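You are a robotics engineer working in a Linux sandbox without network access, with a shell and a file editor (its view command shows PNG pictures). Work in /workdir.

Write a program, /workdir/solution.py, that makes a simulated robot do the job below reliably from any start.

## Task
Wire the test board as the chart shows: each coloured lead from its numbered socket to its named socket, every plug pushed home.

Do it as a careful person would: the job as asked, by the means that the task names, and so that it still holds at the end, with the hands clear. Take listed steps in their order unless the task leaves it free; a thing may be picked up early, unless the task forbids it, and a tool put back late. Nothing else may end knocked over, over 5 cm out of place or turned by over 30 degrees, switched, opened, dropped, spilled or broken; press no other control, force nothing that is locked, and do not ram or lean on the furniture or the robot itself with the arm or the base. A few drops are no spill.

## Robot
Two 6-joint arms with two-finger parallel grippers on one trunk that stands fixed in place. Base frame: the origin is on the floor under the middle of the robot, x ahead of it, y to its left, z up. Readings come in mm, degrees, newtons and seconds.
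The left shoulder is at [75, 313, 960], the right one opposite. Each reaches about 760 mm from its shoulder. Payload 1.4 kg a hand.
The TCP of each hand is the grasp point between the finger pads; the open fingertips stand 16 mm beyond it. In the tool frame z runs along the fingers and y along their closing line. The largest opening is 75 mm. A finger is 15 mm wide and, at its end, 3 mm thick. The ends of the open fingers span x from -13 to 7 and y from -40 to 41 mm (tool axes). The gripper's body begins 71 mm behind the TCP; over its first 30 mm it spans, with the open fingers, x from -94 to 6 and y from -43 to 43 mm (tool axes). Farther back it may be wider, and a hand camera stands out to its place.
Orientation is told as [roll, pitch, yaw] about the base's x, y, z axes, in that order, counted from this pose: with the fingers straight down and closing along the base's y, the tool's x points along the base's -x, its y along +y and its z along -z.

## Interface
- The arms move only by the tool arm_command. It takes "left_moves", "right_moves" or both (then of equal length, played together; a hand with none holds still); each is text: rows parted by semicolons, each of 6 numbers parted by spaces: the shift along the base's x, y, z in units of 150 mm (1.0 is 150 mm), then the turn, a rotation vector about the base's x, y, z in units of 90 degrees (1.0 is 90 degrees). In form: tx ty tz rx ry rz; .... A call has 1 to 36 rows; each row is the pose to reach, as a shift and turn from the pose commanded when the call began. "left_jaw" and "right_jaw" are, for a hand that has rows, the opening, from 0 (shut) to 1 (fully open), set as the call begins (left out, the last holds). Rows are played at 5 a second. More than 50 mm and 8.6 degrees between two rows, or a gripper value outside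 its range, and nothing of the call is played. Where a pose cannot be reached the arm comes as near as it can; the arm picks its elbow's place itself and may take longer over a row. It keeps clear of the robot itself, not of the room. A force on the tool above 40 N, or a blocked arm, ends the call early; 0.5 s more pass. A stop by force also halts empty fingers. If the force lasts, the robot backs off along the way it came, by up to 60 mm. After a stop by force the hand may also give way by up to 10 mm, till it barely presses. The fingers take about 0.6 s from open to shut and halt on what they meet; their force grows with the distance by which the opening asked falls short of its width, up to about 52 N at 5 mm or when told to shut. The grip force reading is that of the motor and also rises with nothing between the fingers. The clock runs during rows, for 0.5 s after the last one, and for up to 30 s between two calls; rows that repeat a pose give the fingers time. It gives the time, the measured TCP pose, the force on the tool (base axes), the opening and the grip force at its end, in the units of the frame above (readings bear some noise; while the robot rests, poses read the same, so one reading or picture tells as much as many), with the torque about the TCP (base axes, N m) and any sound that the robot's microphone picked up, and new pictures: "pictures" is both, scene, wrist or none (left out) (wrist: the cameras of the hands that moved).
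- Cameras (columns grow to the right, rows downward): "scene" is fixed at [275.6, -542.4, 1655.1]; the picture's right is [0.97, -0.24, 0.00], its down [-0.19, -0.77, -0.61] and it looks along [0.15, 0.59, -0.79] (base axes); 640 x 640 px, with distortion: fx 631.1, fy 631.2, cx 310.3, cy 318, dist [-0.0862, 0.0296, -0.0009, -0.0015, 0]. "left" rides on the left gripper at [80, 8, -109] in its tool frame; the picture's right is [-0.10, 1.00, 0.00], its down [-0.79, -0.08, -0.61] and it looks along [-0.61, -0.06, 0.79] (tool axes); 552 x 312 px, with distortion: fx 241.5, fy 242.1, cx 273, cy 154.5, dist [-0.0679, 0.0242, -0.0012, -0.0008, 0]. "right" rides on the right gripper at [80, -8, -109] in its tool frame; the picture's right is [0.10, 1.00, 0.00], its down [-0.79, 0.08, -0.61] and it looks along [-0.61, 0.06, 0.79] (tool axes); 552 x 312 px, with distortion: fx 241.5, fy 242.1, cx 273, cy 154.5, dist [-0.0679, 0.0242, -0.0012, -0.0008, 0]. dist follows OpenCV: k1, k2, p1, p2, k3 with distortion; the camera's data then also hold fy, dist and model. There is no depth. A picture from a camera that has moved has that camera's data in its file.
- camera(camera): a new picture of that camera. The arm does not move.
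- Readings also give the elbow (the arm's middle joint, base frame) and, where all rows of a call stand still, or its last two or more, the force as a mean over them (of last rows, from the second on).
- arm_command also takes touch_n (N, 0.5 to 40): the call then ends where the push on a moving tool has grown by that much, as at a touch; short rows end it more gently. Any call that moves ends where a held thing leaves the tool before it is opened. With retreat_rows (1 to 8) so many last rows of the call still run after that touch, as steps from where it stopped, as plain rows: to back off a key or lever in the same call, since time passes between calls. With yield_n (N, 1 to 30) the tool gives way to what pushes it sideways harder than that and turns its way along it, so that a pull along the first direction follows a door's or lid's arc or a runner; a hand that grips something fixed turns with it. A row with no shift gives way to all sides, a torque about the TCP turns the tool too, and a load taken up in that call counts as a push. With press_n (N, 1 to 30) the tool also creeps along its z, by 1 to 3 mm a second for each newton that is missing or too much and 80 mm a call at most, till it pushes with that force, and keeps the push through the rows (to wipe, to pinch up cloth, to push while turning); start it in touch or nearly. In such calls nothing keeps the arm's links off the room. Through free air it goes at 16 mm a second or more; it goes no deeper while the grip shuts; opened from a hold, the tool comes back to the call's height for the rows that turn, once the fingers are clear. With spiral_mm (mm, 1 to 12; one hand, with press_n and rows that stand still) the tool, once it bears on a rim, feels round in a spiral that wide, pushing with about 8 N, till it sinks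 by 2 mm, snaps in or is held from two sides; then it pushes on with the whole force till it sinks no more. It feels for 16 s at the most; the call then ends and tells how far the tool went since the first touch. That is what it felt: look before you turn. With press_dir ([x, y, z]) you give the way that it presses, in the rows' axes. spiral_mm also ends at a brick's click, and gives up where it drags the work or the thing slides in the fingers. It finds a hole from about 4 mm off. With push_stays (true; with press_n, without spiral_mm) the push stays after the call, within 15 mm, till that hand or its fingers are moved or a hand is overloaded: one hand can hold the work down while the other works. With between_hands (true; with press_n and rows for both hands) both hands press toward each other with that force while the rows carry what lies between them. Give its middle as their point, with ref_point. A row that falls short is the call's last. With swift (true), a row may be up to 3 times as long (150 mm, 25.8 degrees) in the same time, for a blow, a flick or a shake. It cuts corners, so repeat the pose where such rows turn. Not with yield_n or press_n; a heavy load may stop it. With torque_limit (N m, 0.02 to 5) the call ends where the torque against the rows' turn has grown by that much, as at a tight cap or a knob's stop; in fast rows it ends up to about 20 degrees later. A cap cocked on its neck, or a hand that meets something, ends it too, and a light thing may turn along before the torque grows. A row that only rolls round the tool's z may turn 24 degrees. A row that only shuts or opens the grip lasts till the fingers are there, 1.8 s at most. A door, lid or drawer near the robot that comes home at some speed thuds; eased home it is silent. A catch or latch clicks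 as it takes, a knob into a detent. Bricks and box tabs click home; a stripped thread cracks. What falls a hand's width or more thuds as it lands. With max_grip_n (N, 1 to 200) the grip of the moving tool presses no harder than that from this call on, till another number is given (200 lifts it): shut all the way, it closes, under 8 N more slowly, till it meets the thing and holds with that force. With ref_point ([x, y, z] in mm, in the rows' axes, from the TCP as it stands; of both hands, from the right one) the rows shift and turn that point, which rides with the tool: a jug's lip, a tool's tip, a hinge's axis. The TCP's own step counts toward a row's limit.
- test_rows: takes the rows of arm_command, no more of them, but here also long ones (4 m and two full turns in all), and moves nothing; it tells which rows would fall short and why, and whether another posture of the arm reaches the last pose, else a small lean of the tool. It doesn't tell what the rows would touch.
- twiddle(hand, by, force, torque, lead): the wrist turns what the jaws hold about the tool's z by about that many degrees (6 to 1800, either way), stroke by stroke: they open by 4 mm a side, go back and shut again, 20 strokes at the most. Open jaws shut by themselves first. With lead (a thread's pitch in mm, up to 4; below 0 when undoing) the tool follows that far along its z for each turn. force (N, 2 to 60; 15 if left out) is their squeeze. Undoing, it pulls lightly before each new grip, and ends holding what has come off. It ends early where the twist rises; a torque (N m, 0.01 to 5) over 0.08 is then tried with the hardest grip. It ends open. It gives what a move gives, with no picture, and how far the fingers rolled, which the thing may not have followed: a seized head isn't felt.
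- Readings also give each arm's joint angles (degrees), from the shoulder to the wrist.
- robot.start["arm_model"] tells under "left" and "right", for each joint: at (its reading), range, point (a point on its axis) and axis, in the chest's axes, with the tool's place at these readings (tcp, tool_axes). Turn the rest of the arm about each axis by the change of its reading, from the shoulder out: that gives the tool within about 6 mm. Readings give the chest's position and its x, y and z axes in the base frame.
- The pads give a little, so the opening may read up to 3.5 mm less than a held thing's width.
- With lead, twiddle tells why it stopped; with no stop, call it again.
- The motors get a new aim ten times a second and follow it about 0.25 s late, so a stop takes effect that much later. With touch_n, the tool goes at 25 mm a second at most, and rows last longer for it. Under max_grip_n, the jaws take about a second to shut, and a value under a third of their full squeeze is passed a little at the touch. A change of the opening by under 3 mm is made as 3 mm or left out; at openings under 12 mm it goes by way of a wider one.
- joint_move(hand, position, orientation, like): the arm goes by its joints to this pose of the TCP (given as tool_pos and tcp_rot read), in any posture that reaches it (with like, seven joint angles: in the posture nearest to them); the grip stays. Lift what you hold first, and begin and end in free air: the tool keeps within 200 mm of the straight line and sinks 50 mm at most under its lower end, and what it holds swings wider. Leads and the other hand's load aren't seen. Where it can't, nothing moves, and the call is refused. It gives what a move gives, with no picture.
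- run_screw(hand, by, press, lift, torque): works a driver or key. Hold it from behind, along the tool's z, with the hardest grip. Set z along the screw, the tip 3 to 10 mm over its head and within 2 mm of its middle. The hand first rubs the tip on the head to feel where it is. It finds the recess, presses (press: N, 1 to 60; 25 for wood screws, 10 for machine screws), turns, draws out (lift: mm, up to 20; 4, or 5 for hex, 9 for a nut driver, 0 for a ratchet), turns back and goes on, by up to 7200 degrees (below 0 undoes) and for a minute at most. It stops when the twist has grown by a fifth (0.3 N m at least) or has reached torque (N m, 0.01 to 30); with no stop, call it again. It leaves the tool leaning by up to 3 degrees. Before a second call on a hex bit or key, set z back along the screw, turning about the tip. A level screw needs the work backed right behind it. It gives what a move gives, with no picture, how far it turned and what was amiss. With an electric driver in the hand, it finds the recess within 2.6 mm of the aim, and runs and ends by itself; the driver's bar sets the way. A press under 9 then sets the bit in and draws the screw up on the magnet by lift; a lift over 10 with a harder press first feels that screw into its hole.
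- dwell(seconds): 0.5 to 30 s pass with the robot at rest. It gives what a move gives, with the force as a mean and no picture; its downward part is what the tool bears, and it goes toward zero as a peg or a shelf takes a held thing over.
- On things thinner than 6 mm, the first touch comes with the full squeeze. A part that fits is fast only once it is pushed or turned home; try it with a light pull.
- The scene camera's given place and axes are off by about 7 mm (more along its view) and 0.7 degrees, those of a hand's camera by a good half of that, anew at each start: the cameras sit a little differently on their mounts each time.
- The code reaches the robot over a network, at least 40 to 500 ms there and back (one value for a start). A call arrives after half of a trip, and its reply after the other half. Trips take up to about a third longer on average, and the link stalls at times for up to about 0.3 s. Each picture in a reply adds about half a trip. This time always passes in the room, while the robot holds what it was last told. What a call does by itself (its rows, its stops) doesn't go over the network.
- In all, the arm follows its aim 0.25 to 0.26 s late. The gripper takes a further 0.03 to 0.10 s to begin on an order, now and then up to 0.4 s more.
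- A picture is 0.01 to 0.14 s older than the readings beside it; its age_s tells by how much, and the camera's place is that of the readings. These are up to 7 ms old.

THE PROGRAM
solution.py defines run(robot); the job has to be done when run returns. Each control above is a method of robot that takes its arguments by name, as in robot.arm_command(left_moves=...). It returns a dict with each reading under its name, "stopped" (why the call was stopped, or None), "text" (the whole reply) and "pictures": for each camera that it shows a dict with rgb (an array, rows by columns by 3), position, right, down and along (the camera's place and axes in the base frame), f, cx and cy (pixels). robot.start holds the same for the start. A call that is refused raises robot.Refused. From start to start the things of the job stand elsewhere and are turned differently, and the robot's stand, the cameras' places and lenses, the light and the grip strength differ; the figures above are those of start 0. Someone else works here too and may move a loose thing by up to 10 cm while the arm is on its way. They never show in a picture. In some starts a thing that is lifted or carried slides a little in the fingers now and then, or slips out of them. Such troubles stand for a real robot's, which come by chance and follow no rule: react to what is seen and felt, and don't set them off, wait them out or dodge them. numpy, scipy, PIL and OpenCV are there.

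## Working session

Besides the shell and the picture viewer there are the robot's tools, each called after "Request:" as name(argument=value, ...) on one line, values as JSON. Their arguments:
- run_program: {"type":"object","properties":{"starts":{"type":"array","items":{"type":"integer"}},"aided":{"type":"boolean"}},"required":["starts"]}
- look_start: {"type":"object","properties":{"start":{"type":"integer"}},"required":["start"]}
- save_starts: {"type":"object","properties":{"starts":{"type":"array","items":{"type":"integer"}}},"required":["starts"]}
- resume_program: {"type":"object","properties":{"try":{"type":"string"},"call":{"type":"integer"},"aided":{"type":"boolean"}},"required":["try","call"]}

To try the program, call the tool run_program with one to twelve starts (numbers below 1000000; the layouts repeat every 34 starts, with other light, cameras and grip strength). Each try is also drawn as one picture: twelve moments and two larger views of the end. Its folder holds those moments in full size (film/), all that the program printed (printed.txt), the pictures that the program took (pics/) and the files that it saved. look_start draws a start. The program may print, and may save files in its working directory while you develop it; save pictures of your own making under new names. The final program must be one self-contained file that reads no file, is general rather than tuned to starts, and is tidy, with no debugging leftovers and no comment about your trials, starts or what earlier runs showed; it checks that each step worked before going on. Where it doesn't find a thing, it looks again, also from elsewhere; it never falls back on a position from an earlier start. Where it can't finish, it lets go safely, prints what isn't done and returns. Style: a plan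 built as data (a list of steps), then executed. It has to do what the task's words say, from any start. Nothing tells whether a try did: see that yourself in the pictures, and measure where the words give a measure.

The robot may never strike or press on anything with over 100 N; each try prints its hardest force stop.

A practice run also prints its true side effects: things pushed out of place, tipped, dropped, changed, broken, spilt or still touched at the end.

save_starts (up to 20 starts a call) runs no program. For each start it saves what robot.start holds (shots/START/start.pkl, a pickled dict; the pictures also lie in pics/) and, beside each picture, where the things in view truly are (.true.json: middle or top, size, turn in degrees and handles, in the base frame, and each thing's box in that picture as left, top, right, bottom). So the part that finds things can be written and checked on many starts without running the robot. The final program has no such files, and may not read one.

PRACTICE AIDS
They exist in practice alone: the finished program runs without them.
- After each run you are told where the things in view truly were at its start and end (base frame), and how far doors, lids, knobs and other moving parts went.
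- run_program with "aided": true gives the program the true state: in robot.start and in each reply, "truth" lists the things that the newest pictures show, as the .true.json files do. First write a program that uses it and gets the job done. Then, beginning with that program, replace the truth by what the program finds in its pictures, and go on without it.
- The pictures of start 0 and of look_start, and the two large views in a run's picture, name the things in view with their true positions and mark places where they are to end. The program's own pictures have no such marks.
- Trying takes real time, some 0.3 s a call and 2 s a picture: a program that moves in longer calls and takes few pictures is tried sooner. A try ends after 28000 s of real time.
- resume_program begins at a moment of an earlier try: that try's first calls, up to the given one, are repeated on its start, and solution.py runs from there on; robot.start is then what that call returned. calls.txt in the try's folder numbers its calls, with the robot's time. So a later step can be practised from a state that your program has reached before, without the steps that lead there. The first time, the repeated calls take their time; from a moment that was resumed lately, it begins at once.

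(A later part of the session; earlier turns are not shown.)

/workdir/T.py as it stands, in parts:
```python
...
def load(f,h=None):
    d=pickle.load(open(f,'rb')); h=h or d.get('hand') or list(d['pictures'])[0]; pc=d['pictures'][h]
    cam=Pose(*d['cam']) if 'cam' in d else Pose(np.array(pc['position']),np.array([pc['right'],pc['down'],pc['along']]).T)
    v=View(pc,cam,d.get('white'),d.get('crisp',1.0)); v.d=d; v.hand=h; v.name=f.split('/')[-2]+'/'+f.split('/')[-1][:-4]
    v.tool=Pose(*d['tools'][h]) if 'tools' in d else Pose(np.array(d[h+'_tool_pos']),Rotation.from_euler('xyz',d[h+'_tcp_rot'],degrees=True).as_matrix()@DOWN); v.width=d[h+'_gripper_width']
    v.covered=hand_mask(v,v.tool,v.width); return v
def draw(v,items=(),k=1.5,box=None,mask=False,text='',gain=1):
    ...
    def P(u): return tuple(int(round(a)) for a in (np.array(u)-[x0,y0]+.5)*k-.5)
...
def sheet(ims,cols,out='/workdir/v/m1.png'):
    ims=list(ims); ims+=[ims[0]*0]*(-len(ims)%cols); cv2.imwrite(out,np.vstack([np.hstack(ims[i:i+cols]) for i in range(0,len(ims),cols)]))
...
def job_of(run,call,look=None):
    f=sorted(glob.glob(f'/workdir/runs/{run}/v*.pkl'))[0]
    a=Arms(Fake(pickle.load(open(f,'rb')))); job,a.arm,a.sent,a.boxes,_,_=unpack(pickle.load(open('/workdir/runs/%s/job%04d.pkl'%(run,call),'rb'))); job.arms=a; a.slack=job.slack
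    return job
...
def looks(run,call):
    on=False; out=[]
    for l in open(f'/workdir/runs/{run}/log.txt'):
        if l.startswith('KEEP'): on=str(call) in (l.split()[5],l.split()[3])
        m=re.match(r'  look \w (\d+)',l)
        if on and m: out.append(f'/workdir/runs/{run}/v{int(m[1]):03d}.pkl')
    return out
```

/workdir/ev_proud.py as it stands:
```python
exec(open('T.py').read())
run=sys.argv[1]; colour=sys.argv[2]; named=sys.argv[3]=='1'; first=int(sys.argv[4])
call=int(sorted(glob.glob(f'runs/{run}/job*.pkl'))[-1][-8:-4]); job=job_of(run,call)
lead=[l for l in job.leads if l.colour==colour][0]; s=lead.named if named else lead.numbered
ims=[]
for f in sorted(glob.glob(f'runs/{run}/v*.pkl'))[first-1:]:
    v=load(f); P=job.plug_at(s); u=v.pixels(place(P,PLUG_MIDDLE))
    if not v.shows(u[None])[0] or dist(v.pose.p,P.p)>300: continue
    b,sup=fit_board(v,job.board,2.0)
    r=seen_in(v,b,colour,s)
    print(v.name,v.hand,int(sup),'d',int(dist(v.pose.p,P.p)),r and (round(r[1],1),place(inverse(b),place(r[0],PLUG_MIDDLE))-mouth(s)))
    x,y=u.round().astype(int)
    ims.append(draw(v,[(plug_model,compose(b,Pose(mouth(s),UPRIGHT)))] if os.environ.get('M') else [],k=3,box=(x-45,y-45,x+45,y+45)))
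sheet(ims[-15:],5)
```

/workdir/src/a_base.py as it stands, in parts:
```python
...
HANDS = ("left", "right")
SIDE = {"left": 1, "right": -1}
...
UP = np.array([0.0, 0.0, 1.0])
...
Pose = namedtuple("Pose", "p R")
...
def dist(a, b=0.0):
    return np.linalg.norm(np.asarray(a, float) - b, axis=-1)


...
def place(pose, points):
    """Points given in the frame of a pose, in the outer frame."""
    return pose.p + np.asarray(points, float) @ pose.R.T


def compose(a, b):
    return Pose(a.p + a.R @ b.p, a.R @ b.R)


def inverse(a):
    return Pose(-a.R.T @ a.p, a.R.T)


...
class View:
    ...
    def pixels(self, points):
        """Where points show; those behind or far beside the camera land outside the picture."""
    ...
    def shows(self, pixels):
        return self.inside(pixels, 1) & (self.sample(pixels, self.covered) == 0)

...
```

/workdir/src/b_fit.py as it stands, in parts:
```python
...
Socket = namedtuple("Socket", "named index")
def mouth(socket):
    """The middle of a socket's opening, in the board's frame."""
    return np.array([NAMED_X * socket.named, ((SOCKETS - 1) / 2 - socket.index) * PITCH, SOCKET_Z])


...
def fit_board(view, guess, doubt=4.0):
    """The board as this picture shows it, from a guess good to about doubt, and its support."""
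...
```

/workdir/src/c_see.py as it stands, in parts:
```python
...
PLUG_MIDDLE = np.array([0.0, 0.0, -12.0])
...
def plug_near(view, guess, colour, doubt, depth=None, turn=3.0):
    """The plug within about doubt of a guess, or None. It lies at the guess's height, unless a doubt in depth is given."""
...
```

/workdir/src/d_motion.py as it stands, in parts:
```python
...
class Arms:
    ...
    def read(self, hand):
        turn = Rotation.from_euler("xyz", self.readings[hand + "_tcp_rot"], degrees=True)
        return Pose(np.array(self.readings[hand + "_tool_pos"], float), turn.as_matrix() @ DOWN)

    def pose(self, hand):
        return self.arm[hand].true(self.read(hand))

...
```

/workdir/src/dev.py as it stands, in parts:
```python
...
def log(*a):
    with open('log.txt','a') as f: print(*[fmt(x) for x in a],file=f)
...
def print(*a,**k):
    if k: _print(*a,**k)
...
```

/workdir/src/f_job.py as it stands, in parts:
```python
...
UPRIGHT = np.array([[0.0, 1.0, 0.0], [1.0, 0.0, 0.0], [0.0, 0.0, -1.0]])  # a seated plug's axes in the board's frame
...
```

View /workdir/v/m1.png

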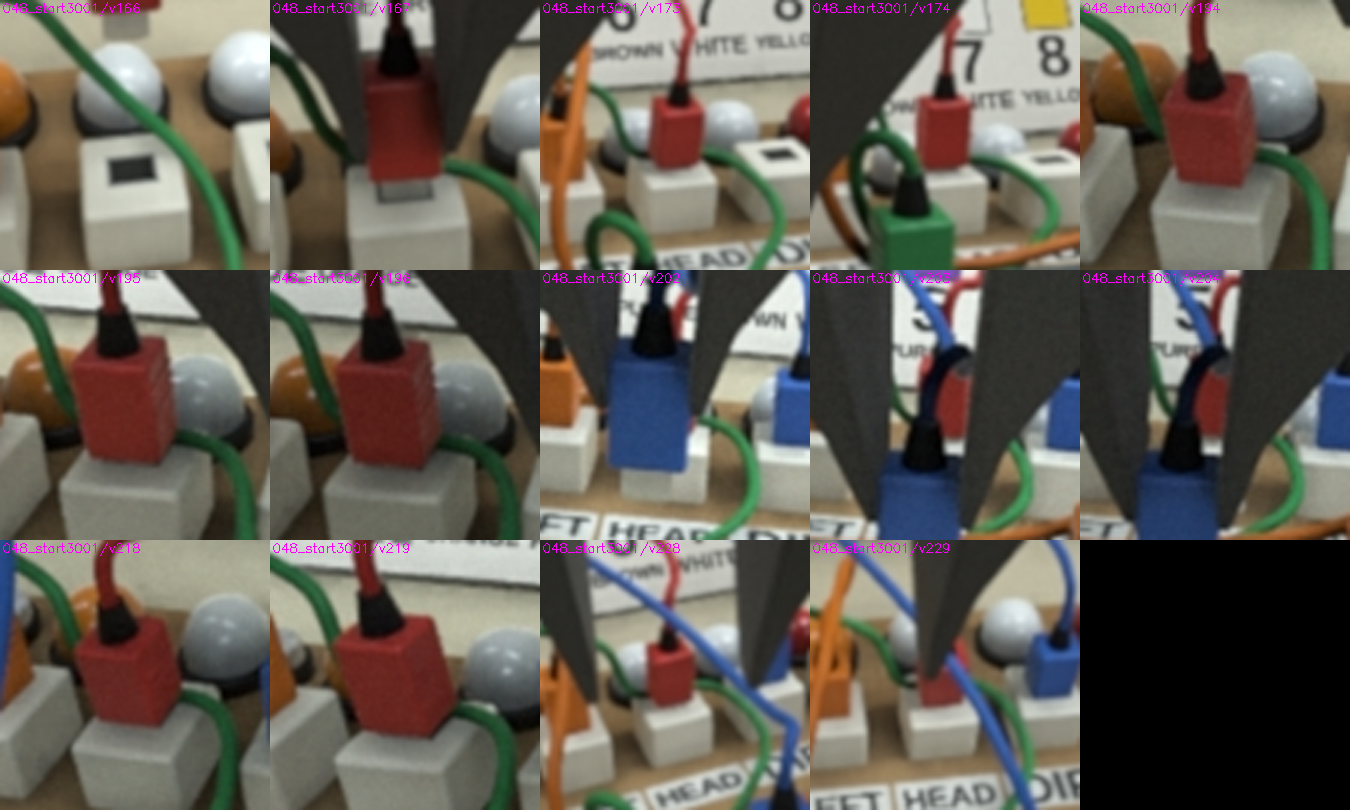

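```bash
cd /workdir; ./S 048_start3008 200 | sed -n 2,12p; python3 - <<'E'
exec(open('T.py').read())
print(looks('048_start3008',[l.split()[5] for l in open('runs/048_start3008/log.txt') if l.startswith('KEEP plug_in blue')][0]))
E
python3 ev_proud.py 048_start3008 blue 1 195
```

```text
orange(l): pick@58 give@83 take@96 catc@110 plug@125 take@155 plug@174
green(l): pick@212 give@234 take@248 catc@263 plug@278 take@314 plug@333
purple(r): pick@371 take@395 catc@410 plug@424 take@459 plug@480
brown(r): pick@518 give@541 take@555 catc@568 plug@583 take@612 plug@630
yellow(r): pick@691 give@716 take@729 catc@744 plug@762 take@793 plug@812
red(l): pick@848 take@868 catc@883 plug@899 take@937 plug@958
blue(l): pick@994 take@1035 catc@1050 plug@1067 take@1108 plug@1127
white(r): pick@1167 take@1188 catc@1203 plug@1219 take@1269 plug@1288
call(1): end@07:18:24END [('re', 2), ('gr', 2), ('bl', 2), ('or', 2), ('pu', 2), ('br', 2), ('wh', 2), ('ye', 2)] t 2608.9

blue(l): pres@1344!grip_seated<its plug was m>
['/workdir/runs/048_start3008/v194.pkl', '/workdir/runs/048_start3008/v195.pkl']
048_start3008/v195 left 101 d 156 (np.float64(4.3), array([ 2.2, -0.5, 16.3]))
048_start3008/v201 left 249 d 261 (np.float64(1.8), array([ 0.2, -3.3, 13.8]))
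048_start3008/v217 right 95 d 202 (np.float64(0.7), array([ 1.6, -2.2, 12.5]))
048_start3008/v218 right 130 d 175 (np.float64(1.1), array([ 1.5, -2.2, 13. ]))
048_start3008/v219 right 127 d 175 (np.float64(1.4), array([ 1.6, -2.1, 13.3]))
048_start3008/v225 right 282 d 298 (np.float64(1.6), array([ 1.6, -1.7, 13.5]))
048_start3008/v226 right 301 d 285 (np.float64(1.4), array([ 1.5, -2. , 13.4]))
048_start3008/v227 right 324 d 288 (np.float64(0.9), array([ 1.3, -2. , 12.9]))
048_start3008/v228 left 386 d 293 (np.float64(1.5), array([ 0.2, -3.6, 13.5]))
048_start3008/v229 left 148 d 252 (np.float64(1.3), array([ 0.7, -3.5, 13.3]))
048_start3008/v230 left 258 d 246 (np.float64(2.4), array([ 0.4, -3.5, 14.4]))
048_start3008/v231 left 85 d 190 (np.float64(0.7), array([ 0.5, -3.8, 12.7]))
048_start3008/v232 left 470 d 293 (np.float64(1.4), array([ 0.4, -3.5, 13.4]))
```

View /workdir/v/m1.png

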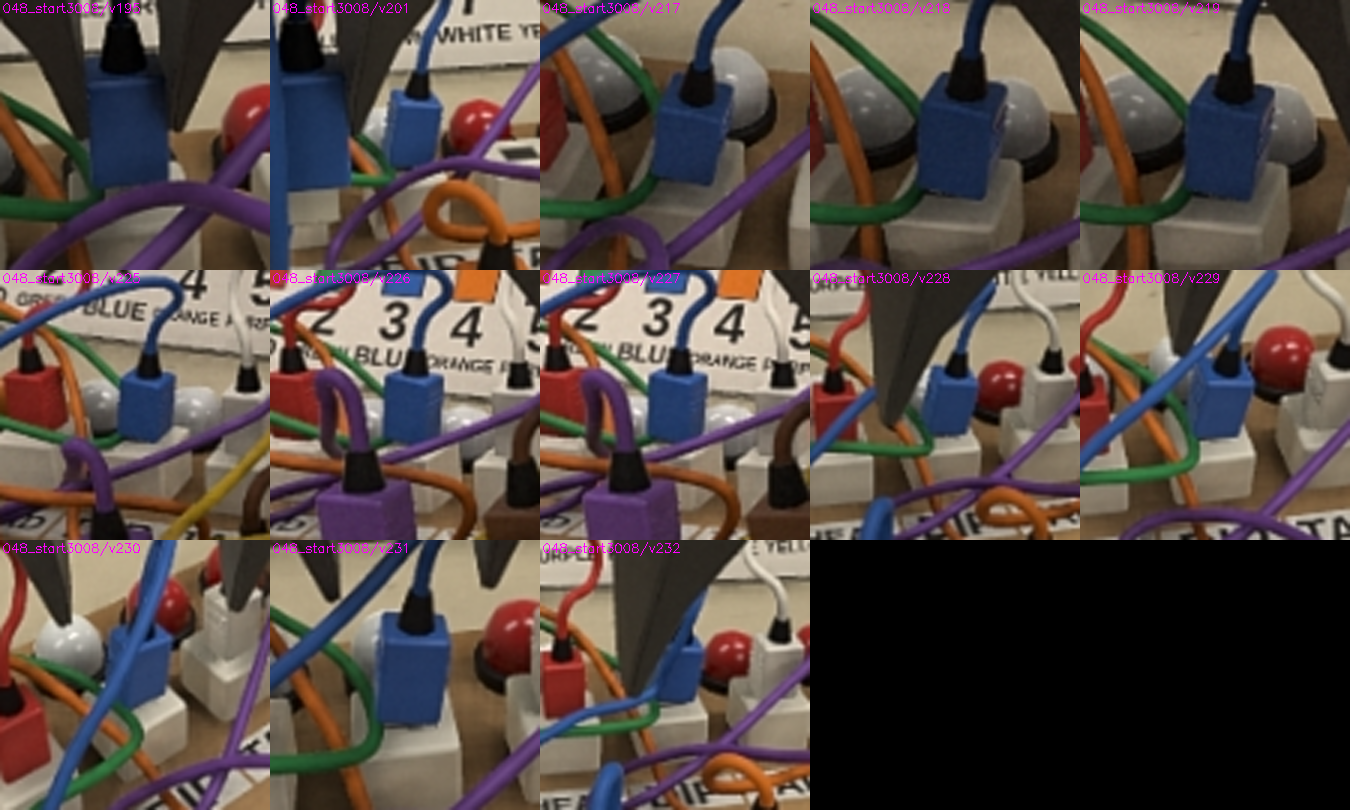

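```bash
cd /workdir; cat > ev_sock.py <<'E'
exec(open('T.py').read())
# dataset of insertions: run, call, colour, socket, looks, later height/tilt
def dataset(pattern):
    out=[]
    for d in sorted(glob.glob('runs/'+pattern)):
        run=d.split('/')[-1]; L=open(d+'/log.txt').read().split('\n')
        keeps=[(i,l.split()) for i,l in enumerate(L) if l.startswith('KEEP')]
        for (i,w),(j,_) in zip(keeps,keeps[1:]+[(len(L),0)]):
            if w[1]!='plug_in': continue
            call=int(w[5]); job=job_of(run,call); lead=job.lead
            s=lead.numbered if lead.named in job.seated else lead.named
            body=L[i:j]; ok=any(l.startswith('push_home') and 'True' in l for l in body)
            ns=[int(l.split()[2]) for l in body if l.startswith('  look')]
            if ok: out.append(dict(run=run,call=call,colour=lead.colour,s=tuple(s),looks=ns,n_in=len(job.seated),board=tuple(job.board),hand=w[3]))
    return out
if __name__=='__main__':
    D=dataset('04[4568]_*'); print(len(D))
    for x in D:
        B=Pose(*x['board']); s=Socket(*x['s']); hs=[]
        fs=[f for f in sorted(glob.glob(f"runs/{x['run']}/v*.pkl")) if int(f[-7:-4])>x['looks'][-1]]
        for f in fs:
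            if f not in (C:=globals().setdefault('CACHE',{})):
                if len(C)>400: C.clear()
                v=load(f); near=dist(v.pose.p,place(B,[50,0,22]))<330 and v.shows(v.pixels(place(B,[[50,y,22] for y in range(-140,141,40)]))).sum()>2
                C[f]=(v,*fit_board(v,B,2.0)) if near else None
            if not C[f]: continue
            v,b,sup=C[f]; P=place(B,mouth(s))
            if sup<120 or not v.shows(v.pixels(P[None]+12*UP))[0] or dist(v.pose.p,P)>300: continue
            r=plug_near(v,compose(b,Pose(mouth(s),UPRIGHT)),x['colour'],3.0,0.5,2.0)
            if r and r.support>35: hs.append(place(inverse(b),place(r.pose,PLUG_MIDDLE))-mouth(s)-12*UP)
        x['h']=np.array(hs)
    pickle.dump(D,open('sock.pkl','wb'))
    for x in D:
        if len(x['h']):
            m=np.median(x['h'],0)
            if m[2]>0.9 or abs(m[1])>1.6: print(x['run'],x['call'],x['colour'],x['s'],len(x['h']),m)
E
time python3 ev_sock.py
```

```text
226
044_start2045 405 green (True, 0) 3 [ 0.5 -0.1  1. ]
045_start2994 1200 red (True, 2) 17 [-0.2  1.   1.1]
045_start2995 326 green (False, 1) 9 [0.8 0.7 1.3]
045_start2995 485 purple (False, 4) 17 [0.8 0.3 1. ]
045_start2999 306 green (False, 1) 10 [0.6 1.7 1.3]
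046_start3012 1303 blue (False, 2) 1 [0.9 0.7 0.9]
048_start3001 908 red (True, 2) 8 [0.3 0.8 1.8]
048_start3003 1230 white (True, 4) 2 [ 0.7 -1.7  0.1]
048_start3005 318 green (False, 1) 12 [0.9 0.1 0.9]
048_start3005 1201 blue (True, 3) 7 [0.2 0.9 1.2]
048_start3005 1345 white (True, 4) 1 [1.3 1.3 4.8]
048_start3008 1067 blue (True, 3) 10 [ 1.  -2.8  1.4]
real	4m13.941s
user	4m6.892s
sys	0m3.628s
```

```bash
cd /workdir; cat > ev_sock2.py <<'E'
exec(open('T.py').read())
D=pickle.load(open('sock.pkl','rb')); ims=[]
sel=[x for x in D if x['s'][0]==(sys.argv[1]=='1') and x['colour'] in sys.argv[2].split(',')]
for x in sel:
    B=Pose(*x['board']); s=Socket(*x['s'])
    for n in (x['looks'][0],x['looks'][-1])[:int(os.environ.get('N',1))]:
        v=load(f"runs/{x['run']}/v{n:03d}.pkl"); u=v.pixels(place(B,mouth(s))).round().astype(int); v.name=v.name[9:]
        ims.append(draw(v,k=2,box=(u[0]-36,u[1]-36,u[0]+36,u[1]+36),gain=1.25))
print(len(ims)); sheet(ims[:63],9)
E
python3 ev_sock2.py 1 red,blue,white,yellow
```

```text
50
```

View /workdir/v/m1.png

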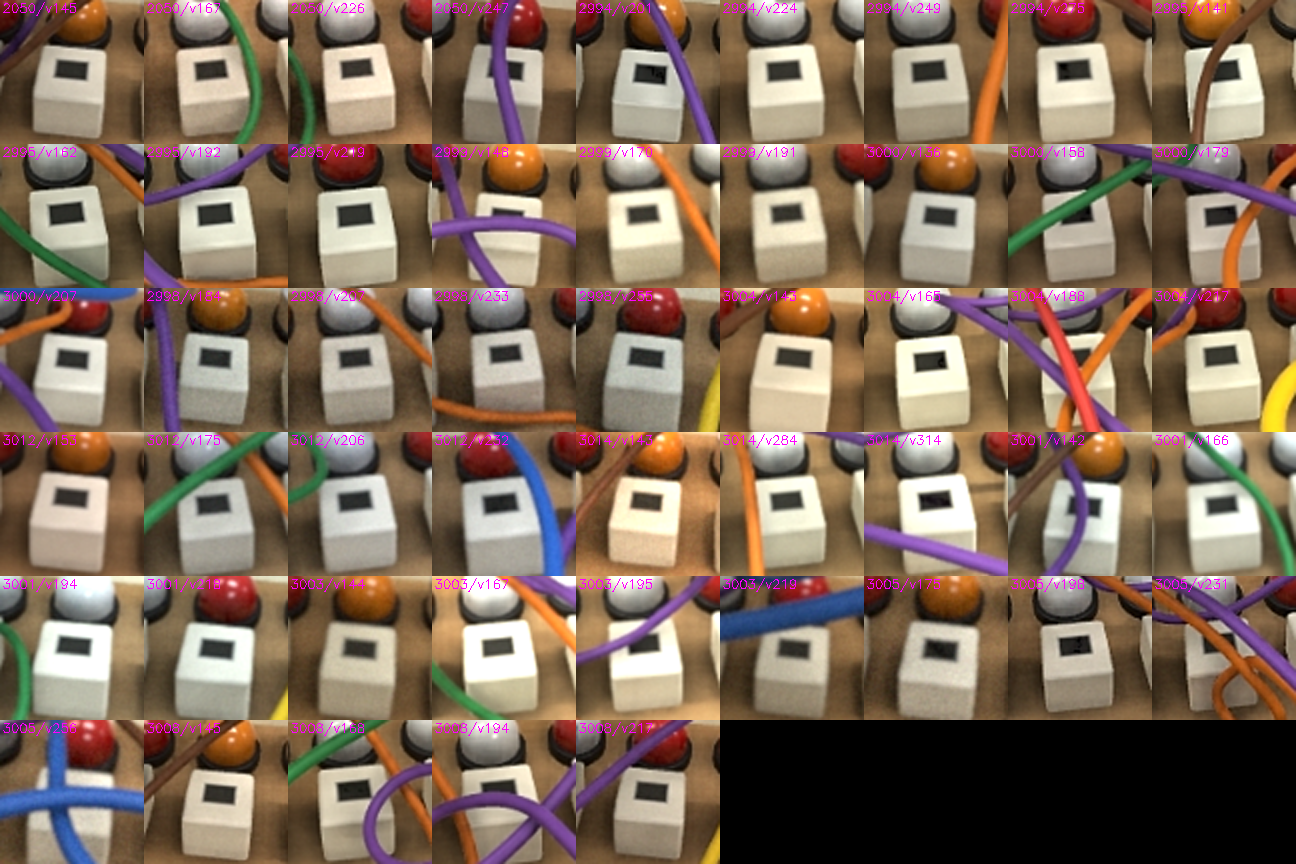

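```bash
cd /workdir; sed -i "s/for n in (x\['looks'\]\[0\],x\['looks'\]\[-1\])\[:int(os.environ.get('N',1))\]:/for n in [x['looks'][int(os.environ.get('N',0))]]:/" ev_sock2.py; N=-1 python3 ev_sock2.py 1 red,blue,white,yellow
```

```text
50
```

View /workdir/v/m1.png

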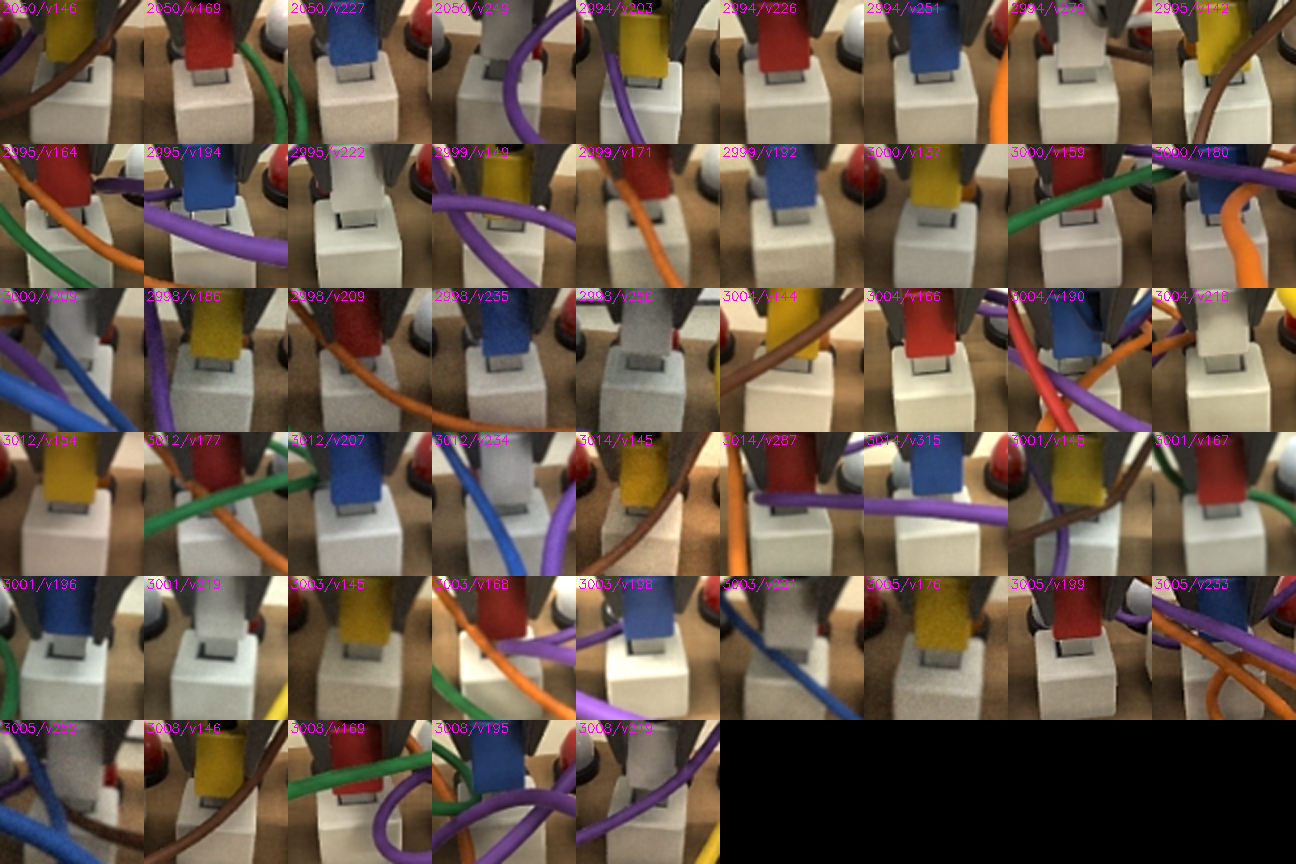

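```bash
cd /workdir; ./S 048_start3005 400; echo; ./S 048_start3003 300 | tail -4
```

```text
orange(l): pick@56 give@76 take@90 catc@103 plug@118 take@151 plug@172
green(l): pick@198 give@222 take@236 catc@249 plug@269 take@299 plug@318
purple(l): pick@343 give@367 take@379 catc@392 plug@411 take@446!hand_over<the plug was n> take@465!hand_over<the plug was n> take@475!hand_over<the plug could> pull@511 catc@531 plug@547 take@596 plug@615
brown(r): pick@671 give@694 take@706 catc@721 plug@737 take@772 plug@789
yellow(r): pick@830 give@852 take@864 catc@878 plug@893 take@925 plug@943
red(l): pick@982 take@1007 catc@1021 plug@1035 take@1071 plug@1090
blue(l): pick@1113 take@1169 catc@1184 plug@1201 take@1245 plug@1266
white(r): pick@1292 take@1312 catc@1327 plug@1345 take@1413 plug@1431!check_grips<the plug has s> pull@1446!check_grips<the plug has s> give@1460!travel<an arm was sto> pull@1481!grip_seated<its plug was m> pull@1497!grip_seated<its plug was m> pick@1512 give@1570 take@1587 plug@1606
call(1): end@07:25:54END [('re', 2), ('gr', 2), ('bl', 2), ('or', 2), ('pu', 2), ('br', 2), ('wh', 2), ('ye', 2)] t 2987.2

red(l): pick@838 take@865 catc@879 plug@894 take@927 plug@948
blue(l): pick@973!grip_lying<its plug was m> pick@997!grip_lying<its plug was m> pick@1021 take@1040 catc@1054 plug@1071 take@1131 plug@1150
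white(r): pick@1176 take@1201 catc@1215 plug@1230 take@1279 plug@1300
call(1): end@07:18:10END [('re', 2), ('gr', 2), ('bl', 2), ('or', 2), ('pu', 2), ('br', 2), ('wh', 2), ('ye', 2)] t 2648.5
```

```bash
cd /workdir; cat > sh_steps.py <<'E'
exec(open('T.py').read())
run=sys.argv[1]; fs=[f for c in sys.argv[2:] for f in looks(run,c)]
k=float(os.environ.get('K',.8)); sheet([draw(load(f),k=k,gain=1.2) for f in fs[int(os.environ.get('FROM',0)):][:int(os.environ.get('MAX',15))]],3); print(len(fs))
E
python3 sh_steps.py 048_start3005 446 465 475; for c in 446 465 475; do ./K 048_start3005 $c 40 'plug_near|held_plug|meeting|STEPFAIL|heard| w (1[6-9]|[0-9]\.|1[0-3])' 170; done
```

```text
14
held_plug 42.27 [-5.3 0 8] slant 89.04 lean 107.28 centre [543.1 -236.6 937.7]
meeting left [521.3 -15 1055] [-101.9 -59.5 47.9] 36.33 right [530.6 -49.2 1051.2] [-56.4 -23.2 108.8] 57.83 margin 36.74
mv r [529.5 -50.3 1047.9] [-55.5 -22.7 108.3] err [-1.1 -1.1 -3.3] F [-3.8 -3 -2.4] w 13.3
mv r [529.6 -50.3 1048.2] [-55.6 -22.7 108.3] err [-1 -1.1 -3] F [-0.62 -0.32 -0.53] w 13.3
held_plug 31.36 [-5.3 0.1 8] slant 89.03 lean 66.38 centre [530.3 -32 1050.6]
plug_near 36.93 d [-1 -0.2 -4.4] turn 2.86 [528.7 -32.1 1046.8] wide 37 lean 65
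plug_near 22.37 d [0.2 0.5 1] turn 1.09 [528.8 -31.7 1047.8] wide 38 lean 64
mv l [518 -18.1 1049.9] [-99.9 -60.8 48.9] err [-0.5 -1.4 2.7] F [-3.43 2.9 -0.08] w 6
plug_near NONE
STEPFAIL take_from_helper purple thewas not seen in the other hand [take_from_helper hand_over]
held_plug 31.3 [-4.8 0.2 7.3] slant 89.58 lean 66.63 centre [530.7 -32.9 1051.4]
meeting left [521.3 44.4 1047.7] [180 -84 169] 32.91 right [552.6 30.8 1038.2] [-90.1 -28.5 168.5] 30.6 margin 33.11
mv r [552.3 30.3 1036.6] [-89.4 -28.6 168] err [-0.3 -0.5 -1.7] F [-5.1 -2 -0.1] w 13.3
mv r [552.6 30.5 1037.1] [-89.5 -28.5 168.1] err [-0 -0.3 -1.2] F [-2.55 -0.88 0.28] w 13.3
held_plug 35.09 [-5 -0 7.4] slant 90.22 lean 61 centre [539.9 40.8 1045]
plug_near NONE
STEPFAIL take_from_helper purple thewas not seen in the other hand [take_from_helper hand_over]
held_plug 35.7 [-5.1 -0.1 7.5] slant 89.97 lean 61.01 centre [540 40.8 1045.1]
meeting left [421.2 85 1010] [-47 -11.1 -4.9] 30.57 right [409.1 57.2 991.2] [17.3 -41.3 48.5] 52.36 margin 40.85
mv r [462.4 1.5 988.7] [0.4 -49.9 87] err [0.9 0.5 2.1] F [-5.1 -2.7 -2.3] w 13.3
mv r [409.1 56.8 989.4] [17.3 -40.9 48.8] err [0 -0.4 -1.8] F [0.4 -0.6 -1.8] w 13.3
mv r [408.7 57.2 989.9] [17.3 -40.9 48.8] err [-0.3 -0 -1.3] F [1.81 0.98 -0.86] w 13.3
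held_plug 40.41 [-5 0 7.5] slant 90.55 lean 49.61 centre [418.3 71.7 995.2]
plug_near 37.17 d [-0.2 -1.8 -0.6] turn 1.04 [418.2 70.2 995] wide 72 lean 49
plug_near 24.78 d [-1.6 2.3 -1.7] turn 5.36 [416.5 71.6 994] wide 71 lean 44
mv l [418.1 81.1 1007.3] [-43.8 -12.7 -6.7] err [-1.4 -3.9 6.4] F [2.33 1.09 4.01] w 5.9
plug_near 40.69 d [-1.4 1.2 -0.1] turn 3.34 [418 69.1 993.1] wide 70 lean 48
plug_near 23.32 d [-1 0.2 -0.5] turn 2.55 [416.7 69 993] wide 68 lean 45
mv l [417.7 79 1005.2] [-45.8 -14.7 -7.7] err [-1.5 -0.8 4.7] F [-5.04 2.29 1.6] w 5.6
STEPFAIL take_from_helper purple thecould not be handed over [take_from_helper hand_over]
mv r [343.2 -13.1 950.3] [3.1 -32.5 23.3] err [0.9 1.7 -0.1] F [3 3.7 0.1] w 13.3
mv r [335 -50.4 890.7] [-0.1 -39.8 2.7] err [-0.2 -0.6 0.7] F [1.1 1.2 2.7] w 13.3
mv r [334.7 -49.8 816.1] [0 -39.9 2.5] err [-0.5 0.1 1.1] F [-0.23 -0.12 1.77] w 13.3
```

View /workdir/v/m1.png

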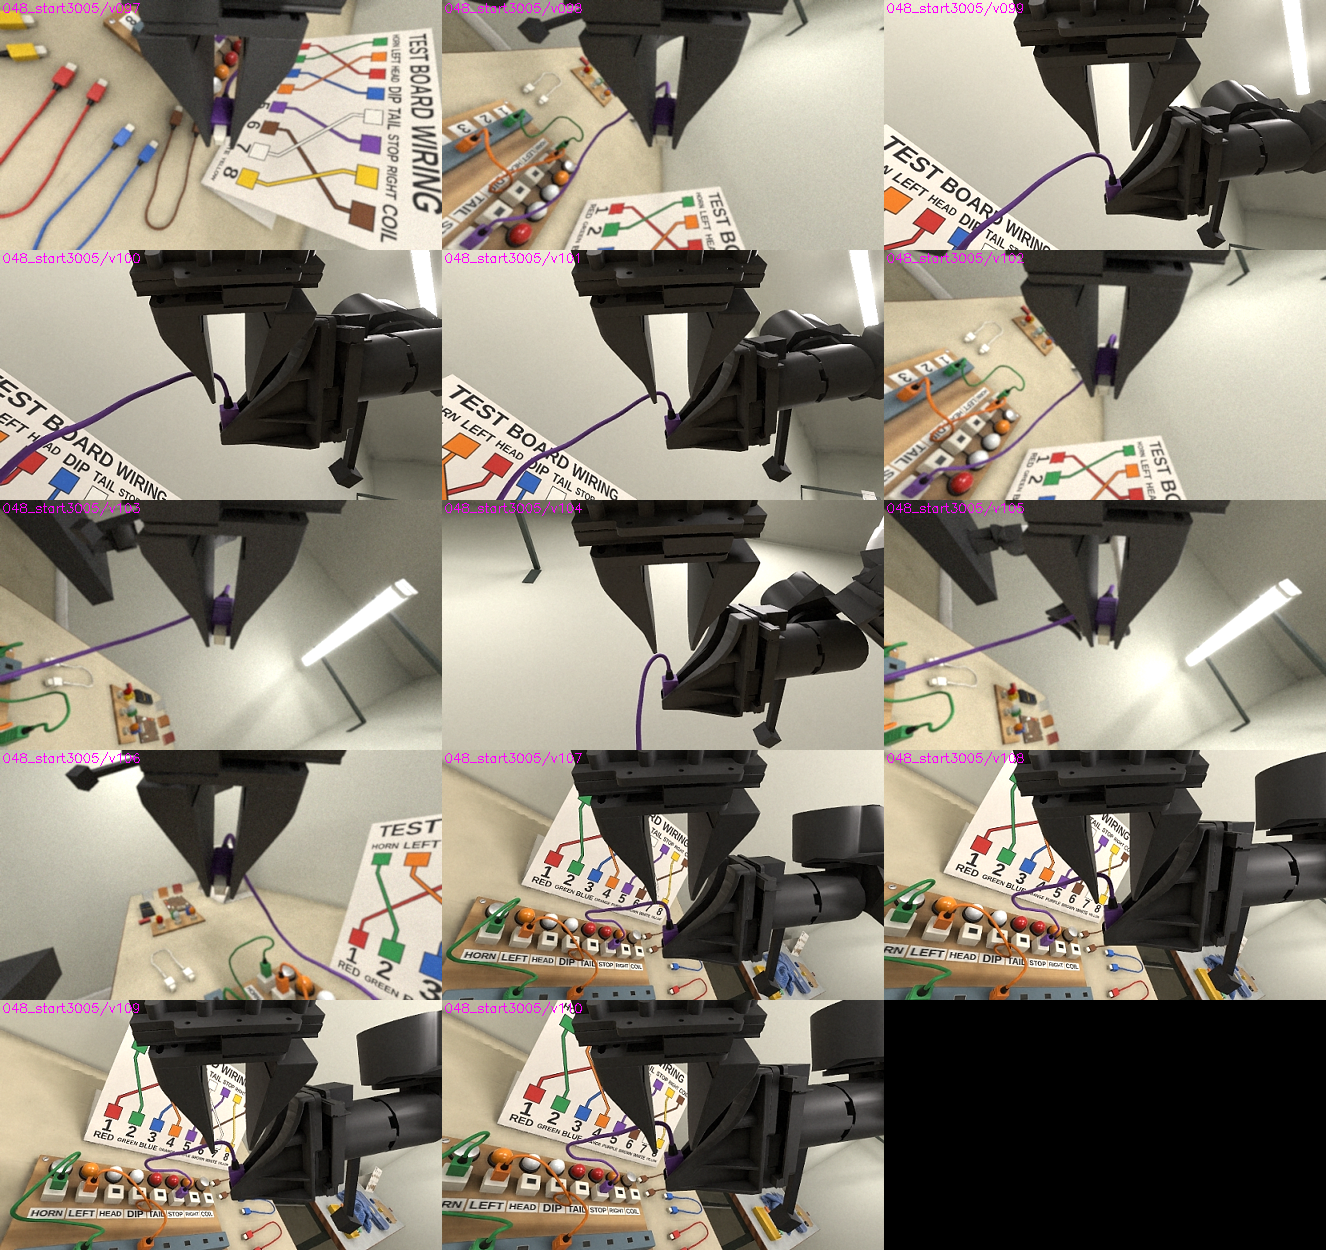

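```bash
cd /workdir; ./K 048_start3005 475 60 . 150 | sed -n 9,30p; echo; ./K 048_start3005 1413 14 . 150; echo; ./K 048_start3005 1431 40 . 200;  python3 sh_steps.py 048_start3005 1413 1431 1446 1460 1481 1497
```

```text
mv r [408.7 57.2 989.9] [17.3 -40.9 48.8] err [-0.3 -0 -1.3] F [1.81 0.98 -0.86] w 13.3
mv l [415.7 136.6 1058.2] [-46.8 -11.1 -4.7] err [-0.7 -0.3 1.3] F [-3.47 -0.33 -1.43] w 26
look r 106
held_plug 40.41 [-5 0 7.5] slant 90.55 lean 49.61 centre [418.3 71.7 995.2]
look l 107
plug_near 37.17 d [-0.2 -1.8 -0.6] turn 1.04 [418.2 70.2 995] wide 72 lean 49
mv l [418.7 101.7 1025.6] [-48.3 -12.6 -4.2] err [1 -1 1.6] F [2.9 0.3 0.46] w 26
look l 108
plug_near 24.78 d [-1.6 2.3 -1.7] turn 5.36 [416.5 71.6 994] wide 71 lean 44
mv l [417.1 85.2 1012.1] [-43.9 -13.8 -6.9] err [-0.1 0.1 5.9] F [0.4 3.49 4.36] w 26
mv l [416.9 83 1009.5] [-43.9 -13.3 -7] err [-1.4 -1 7.1] F [-2.38 3.5 4.14] w 26
mv l [417.2 82.4 1008.9] [-43.9 -13.1 -6.8] err [-2.4 -2.6 8] F [0.11 2.83 6.33] w 26.1
mv l [418.1 81.1 1007.3] [-43.8 -12.7 -6.7] err [-1.4 -3.9 6.4] F [2.33 1.09 4.01] w 5.9
mv l [419.8 84.7 1004.1] [-42.4 -13 -6.7] err [0.3 -0.3 3.2] F [3.45 1.97 3.85] w 25.9
mv l [415.9 125 1043.4] [-41.5 -13.1 -6.9] err [1.5 -1 -0.9] F [5 0.3 0.6] w 25.9
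look l 109
plug_near 40.69 d [-1.4 1.2 -0.1] turn 3.34 [418 69.1 993.1] wide 70 lean 48
mv l [417.7 100.1 1021.9] [-46.8 -13 -7.3] err [0.2 0.5 0.9] F [0.38 0.61 1.69] w 25.9
look l 110
plug_near 23.32 d [-1 0.2 -0.5] turn 2.55 [416.7 69 993] wide 68 lean 45
mv l [415.7 80.9 1007] [-46.2 -14.2 -7.7] err [-1.4 0.8 3.4] F [3.9 4.47 5.06] w 25.9
mv l [416.5 80.9 1005.5] [-45.2 -14.5 -7.6] err [-2 1 4.1] F [-3.99 4.72 1.59] w 25.7

held_plug 38.44 [-10.6 -0.4 9.1] slant 87.79 lean 62.55 centre [533.7 38.9 1054.7]
look r 262
plug_near 46.57 d [0.1 -3.3 2.4] turn 2.01 [533.5 35 1057] wide -34 lean 65
mv r [512.9 1.1 1050.7] [117.1 -72.5 -62.8] err [2.8 -1.7 -1.7] F [-3.97 -3.02 0.08] w 25
look r 263
plug_near 37.28 d [-1.1 2.2 0.3] turn 1.87 [532.6 37.1 1057.1] wide -33 lean 66
mv r [525.1 24 1058] [118.8 -71 -64.2] err [3.9 -2.4 0.5] F [-4.42 -3.73 0.24] w 25
mv r [524.6 25.1 1056.4] [118.6 -70.6 -63.8] err [4.5 -1.9 0.9] F [-1.59 -1.93 2.05] w 25
mv r [523.7 25.9 1055.8] [118.2 -70.2 -63.3] err [3.6 -1.1 0.3] F [0.73 -0.98 0.33] w 15.3
mv l [536 63.1 1047.9] [71.5 -26.4 -113.9] err [3.2 1 -0] F [-2.14 1.42 -0.71] w 26.1
mv l [480.2 96.5 1070.6] [72.4 -26.7 -114.9] err [3.9 -2.1 3.3] F [3.5 -2.1 0.7] w 26.1
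look r 264
held_plug 40.51 [10.5 0.3 28.4] slant 35.07 lean 66.77 centre [532.9 42.9 1054.6]
mv l [283.3 427.1 1003] [0.1 -0.4 0.1] err [3.3 -2.9 3] F [-1.45 -0.69 -1.23] w 26.1

KEEPin white right call 1431 real 07:17:59 {right: neck}
mv r [420 -53.3 962.5] [0.2 -35.2 -1.4] err [2.6 1.1 1.2] F [-4.1 -3.3 -0.2] w 4.4
mv r [418.5 -53.9 858.1] [-0.1 -35 -1.4] err [1.1 0.5 1.9] F [-0.53 -0.17 1.39] w 4.4
STEPFAILin white thehas slipped in the right hand [plug_in carry travel check_grips]
mv l [283.2 427.1 1002.9] [0.1 -0.4 0.1] err [3.2 -2.9 2.9] F [0.23 0.17 0.22] w 26.1
mv r [419.6 -54.1 960] [-0.1 -35 -1.4] err [2.2 0.3 -1.2] F [0.2 0.3 -0.4] w 4.4
mv r [362.7 -14.4 968.9] [14.6 -10.1 15.2] err [3.1 -0.4 0.8] F [-5.5 -1.2 0.4] w 4.3
mv r [331.4 -8.5 961.7] [21.1 -3.6 13.2] err [3.1 -1.2 -1.6] F [5.9 4.3 1] w 4.3
mv r [340.3 -7.5 949.8] [19.6 -0.9 15.8] err [3.9 0.4 -0.2] F [-5.6 -2.7 0.4] w 4.3
mv r [339.3 -8.1 816] [19.6 -0.5 15.8] err [3 -0.2 1] F [-0.06 0.23 1.43] w 4.3
mv r [339 -8.5 814.9] [19.5 -0.4 15.9] err [2.7 -0.6 -0.1] F [-1.86 -1.12 1.33] w 34.3
mv r [343.8 -28.4 868.7] [19.7 0.1 16] err [1.6 -0.9 -2.6] F [0.7 0.8 -2.6] w 34.3
put_down right
mv r [343.9 -28.4 868.8] [19.7 0.1 16] err [1.7 -0.9 -2.5] F [0.58 1.03 -1.91] w 34.3
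mv l [283.2 427 1002.9] [0.1 -0.4 0.1] err [3.2 -3 2.9] F [0.02 -0.04 -0.14] w 34.1
mv l [283.2 427 1002.9] [0.1 -0.4 0.1] err [3.2 -3 2.9] F [-0.08 0.03 -0.1] w 34.1
mv r [344.8 -28.2 974.8] [19.7 -0 16.1] err [2.6 -0.6 -1.6] F [-2.1 -0.9 -1.6] w 34.3
mv r [282.6 -429.3 1001.2] [-0.1 -0.4 -0.3] err [2.6 0.7 1.2] F [-1.68 0.08 -1.09] w 34.3
11
```

View /workdir/v/m1.png

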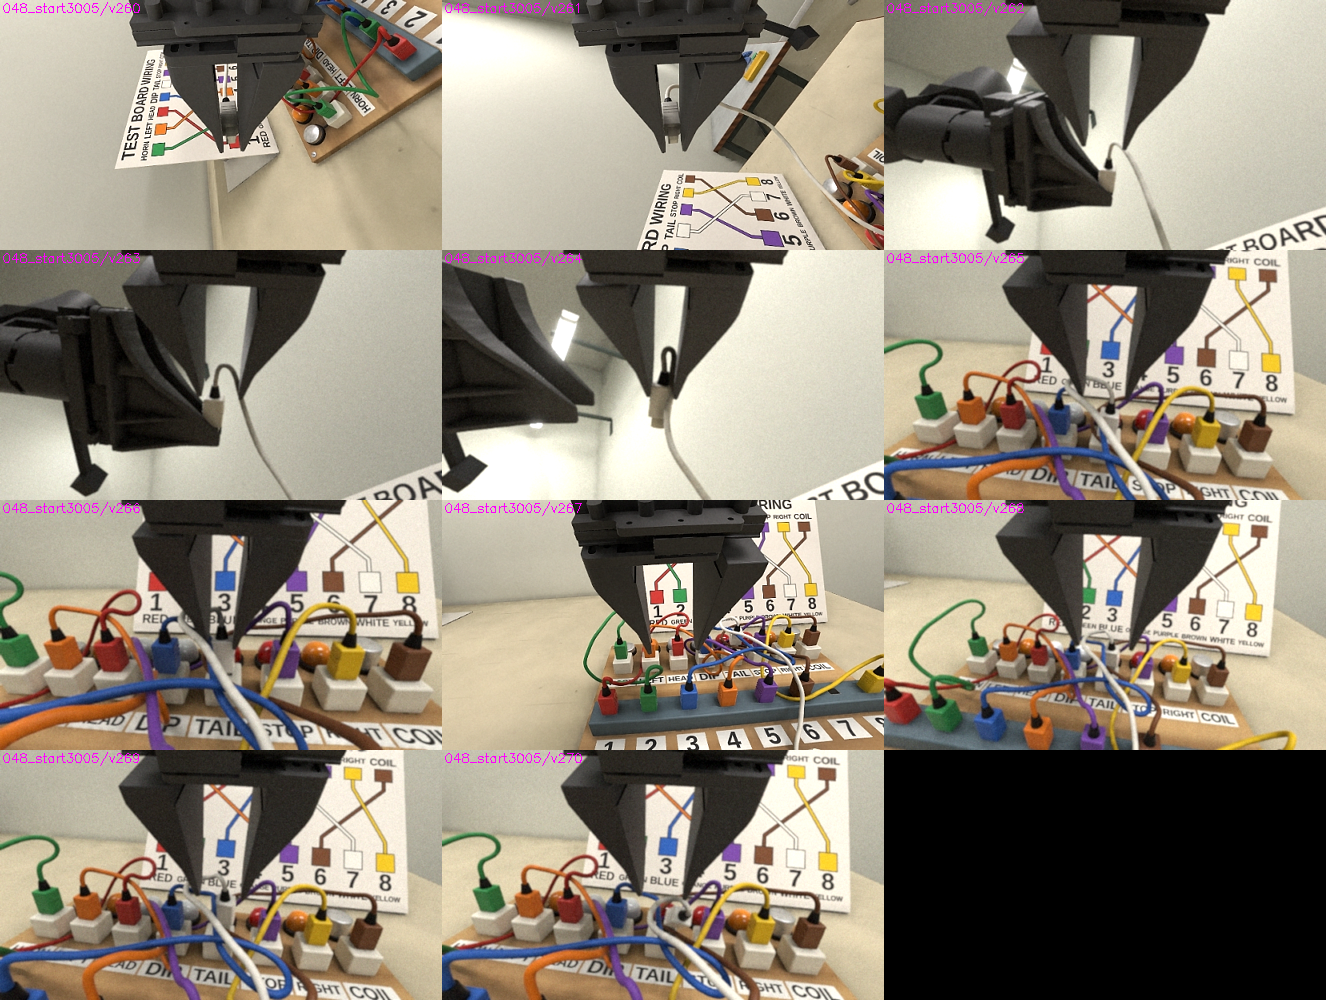

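```bash
cd /workdir; cat > endpics.py <<'E'
exec(open('T.py').read())
ims=[]
for run in sys.argv[1:]:
    fs=looks(run,'end') or sorted(glob.glob(f'runs/{run}/v*.pkl'))[-2:]
    call=int(sorted(glob.glob(f'runs/{run}/job*.pkl'))[-1][-8:-4]); job=job_of(run,call)
    for h in HANDS:
        v=next(load(f) for f in fs if load(f).hand==h); u=v.pixels(place(job.board,[50,SIDE[h]*70,35])).round().astype(int)
        ims.append(draw(v,k=2.2,box=(u[0]-150,u[1]-75,u[0]+150,u[1]+75),gain=1.2))
sheet(ims,2)
E
python3 endpics.py 048_start3005 048_start3003 048_start3008 048_start3001; ./K 048_start3005 1446 20 . 170;  ./K 048_start3005 1481 20 . 170 | head -14; ./K 048_start3008 1344 20 . 170 | head -14
```

```text
KEEP pull_out white right call 1446 real 07:18:26 {}
mv l [283.2 427.1 1002.9] [0.1 -0.4 0.1] err [3.2 -2.9 2.9] F [0.01 -0.2 0.22] w 34.1
mv r [282 -429.3 1000.7] [0 -0.4 -0.4] err [2 0.7 0.7] F [2.21 -0.66 0.96] w 28.3
mv r [498.1 29.4 950.2] [1.2 -30.7 -1.9] err [3.4 1.7 2.9] F [-5 -4.1 -1.4] w 28.3
mv r [494 27.2 884] [-0.3 -29.3 -1.1] err [-0.7 -0.5 -3.3] F [6.49 6.09 -0.04] w 28.3
mv r [496.3 28 839.9] [0.3 -29.9 -1.5] err [1.6 0.2 2.6] F [-0.23 0.03 1.7] w 28.3
look r 265
fit_board 91.24 d [-1.3 -1.9 -0.6]
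plug_near 47.05 d [0.3 -0.4 0.7] turn 3.97 [522.4 24.1 786.9] wide 87 lean 4
seen_in white True 4 0.71
mv r [515.7 25.8 803.2] [4.4 -27.5 -4.6] err [2 2.4 4.9] F [-7.67 -4.86 4.12] w 28.3
mv r [515.6 26.1 801.7] [4.6 -27.2 -5] err [2.2 4.7 5.5] F [-5.99 -3.36 4.77] w 28.3
mv r [515.9 25.7 800.5] [4.7 -27.2 -5.1] err [2.7 6.6 5] F [-4.28 -1.52 4.45] w 28.3
mv r [515.2 24.5 799.7] [4.1 -27.3 -4.7] err [2.1 5.4 4.2] F [-3.1 -0.94 4.26] w 15.6
mv r [516.3 25 802.1] [4.3 -27.1 -4.7] err [-3.7 -2.3 -4.4] F [-7.98 -5.61 -4.68] w 15.6
mv r [516.4 26.6 808.4] [4.5 -27.2 -4.5] err [-8.3 -3.4 -5] F [-2.25 -0.53 -1.1] w 16.6
STEPFAIL pull_out white thehas slipped in the right hand [pull_out move check_grips]
mv l [283.1 427.1 1002.9] [0.1 -0.4 0.1] err [3.1 -2.9 2.9] F [0.11 -0.29 0.2] w 34.1
mv l [283.1 427.1 1002.8] [0.1 -0.4 0.1] err [3.1 -2.9 2.8] F [0.09 0.04 -0.11] w 34.1
mv l [282.7 427.2 1002.8] [-0.1 -0.6 0.2] err [2.7 -2.8 2.8] F [-1.05 -0.51 -0.52] w 34.1
mv r [280.1 -430.6 1000.1] [-0.1 0.2 0.3] err [0.1 -0.6 0.1] F [-0.94 -0.05 -0.77] w 27.9
mv r [495.7 28.4 950.7] [0.5 -30.1 -1.1] err [1 0.7 3.3] F [-3.8 -4.2 -1.7] w 27.9
mv r [492.2 25.6 883.7] [-0.8 -29 -0.6] err [-2.5 -2.1 -3.7] F [6.22 6.53 0.04] w 27.9
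mv r [493.4 25.8 839.1] [-0.4 -29.6 -1] err [-1.3 -1.9 1.8] F [-1.05 -0.47 1.24] w 27.9
look r 269
fit_board 112.48 d [-1 -2 -0.9]
plug_near 38.67 d [-2 -2.9 -2.3] turn 2.81 [520 21.5 784] wide 88 lean 3
seen_in white True 4 -2.39
mv r [513.9 20.2 801.3] [2.1 -28.9 -3.1] err [0.1 -2.9 5.3] F [-7.35 -5.42 5.3] w 28.5
mv r [514.4 20.5 800.2] [2.1 -29.3 -3.3] err [1.9 -3.4 7.4] F [0.47 0.8 8.63] w 28.6
mv r [514.9 20.7 799.1] [2.7 -30 -3.6] err [4.1 -3.9 8.4] F [1.77 1.87 10.38] w 28.7
mv r [514.9 22.3 799.1] [3.2 -30.1 -3.6] err [4.1 -2.3 8.5] F [-1.33 -0.78 9.19] w 15.9
STEPFAIL pull_out white itswas missed [pull_out grip_seated]
mv l [279 428.9 999.2] [-0.2 -0.4 0] err [-1 -1.1 -0.8] F [-2.77 -1.77 -1.94] w 26.9
mv l [495.4 -17.8 962.3] [-0.3 -30.3 -0] err [2.8 -3 0] F [-4.3 4.5 -1.6] w 26.9
mv l [490.5 -15.2 884] [0.4 -29.5 -0.4] err [-2.1 -0.4 -3.3] F [5.41 -4.68 -0.8] w 26.9
mv l [492.3 -16.9 841.6] [-0.2 -30.1 -0.1] err [-0.3 -2.1 4.3] F [-1.36 1.13 1.83] w 26.9
look l 231
fit_board 85.09 d [-0.4 0.9 1.5]
plug_near 40.38 d [0.2 -2.9 0.7] turn 4.53 [521.3 -17.6 788.7] wide -89 lean 5
seen_in blue True 3 0.72
mv l [512.4 -18.7 802.9] [4.5 -26.5 -1.4] err [-2.2 -2.1 4.4] F [-7.52 4.48 3.67] w 26.9
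mv l [513.5 -17.9 801.5] [4.8 -26.9 -1.5] err [-2.9 -1.3 3.2] F [-4.99 3.15 2.38] w 26.9
mv l [514.2 -18.6 802.2] [4.8 -26.8 -1.5] err [-2.9 -1.3 2.8] F [-7.32 5.71 2.04] w 26.9
mv l [514.8 -15 803.9] [6 -26.7 -2.2] err [-2.3 2.2 4.6] F [-5.34 3.64 4.22] w 17.1
STEPFAIL press_again blue itswas missed [press_again grip_seated]
mv l [516.2 -17.4 802.6] [5.7 -27.2 -1.9] err [-0.9 -0.2 3.2] F [-5.24 4.72 1.05] w 33.9Traceback (most recent call last):
  File "/workdir/endpics.py", line 7, in <module>
    v=next(load(f) for f in fs if load(f).hand==h); u=v.pixels(place(job.board,[50,SIDE[h]*70,35])).round().astype(int)
StopIteration
```

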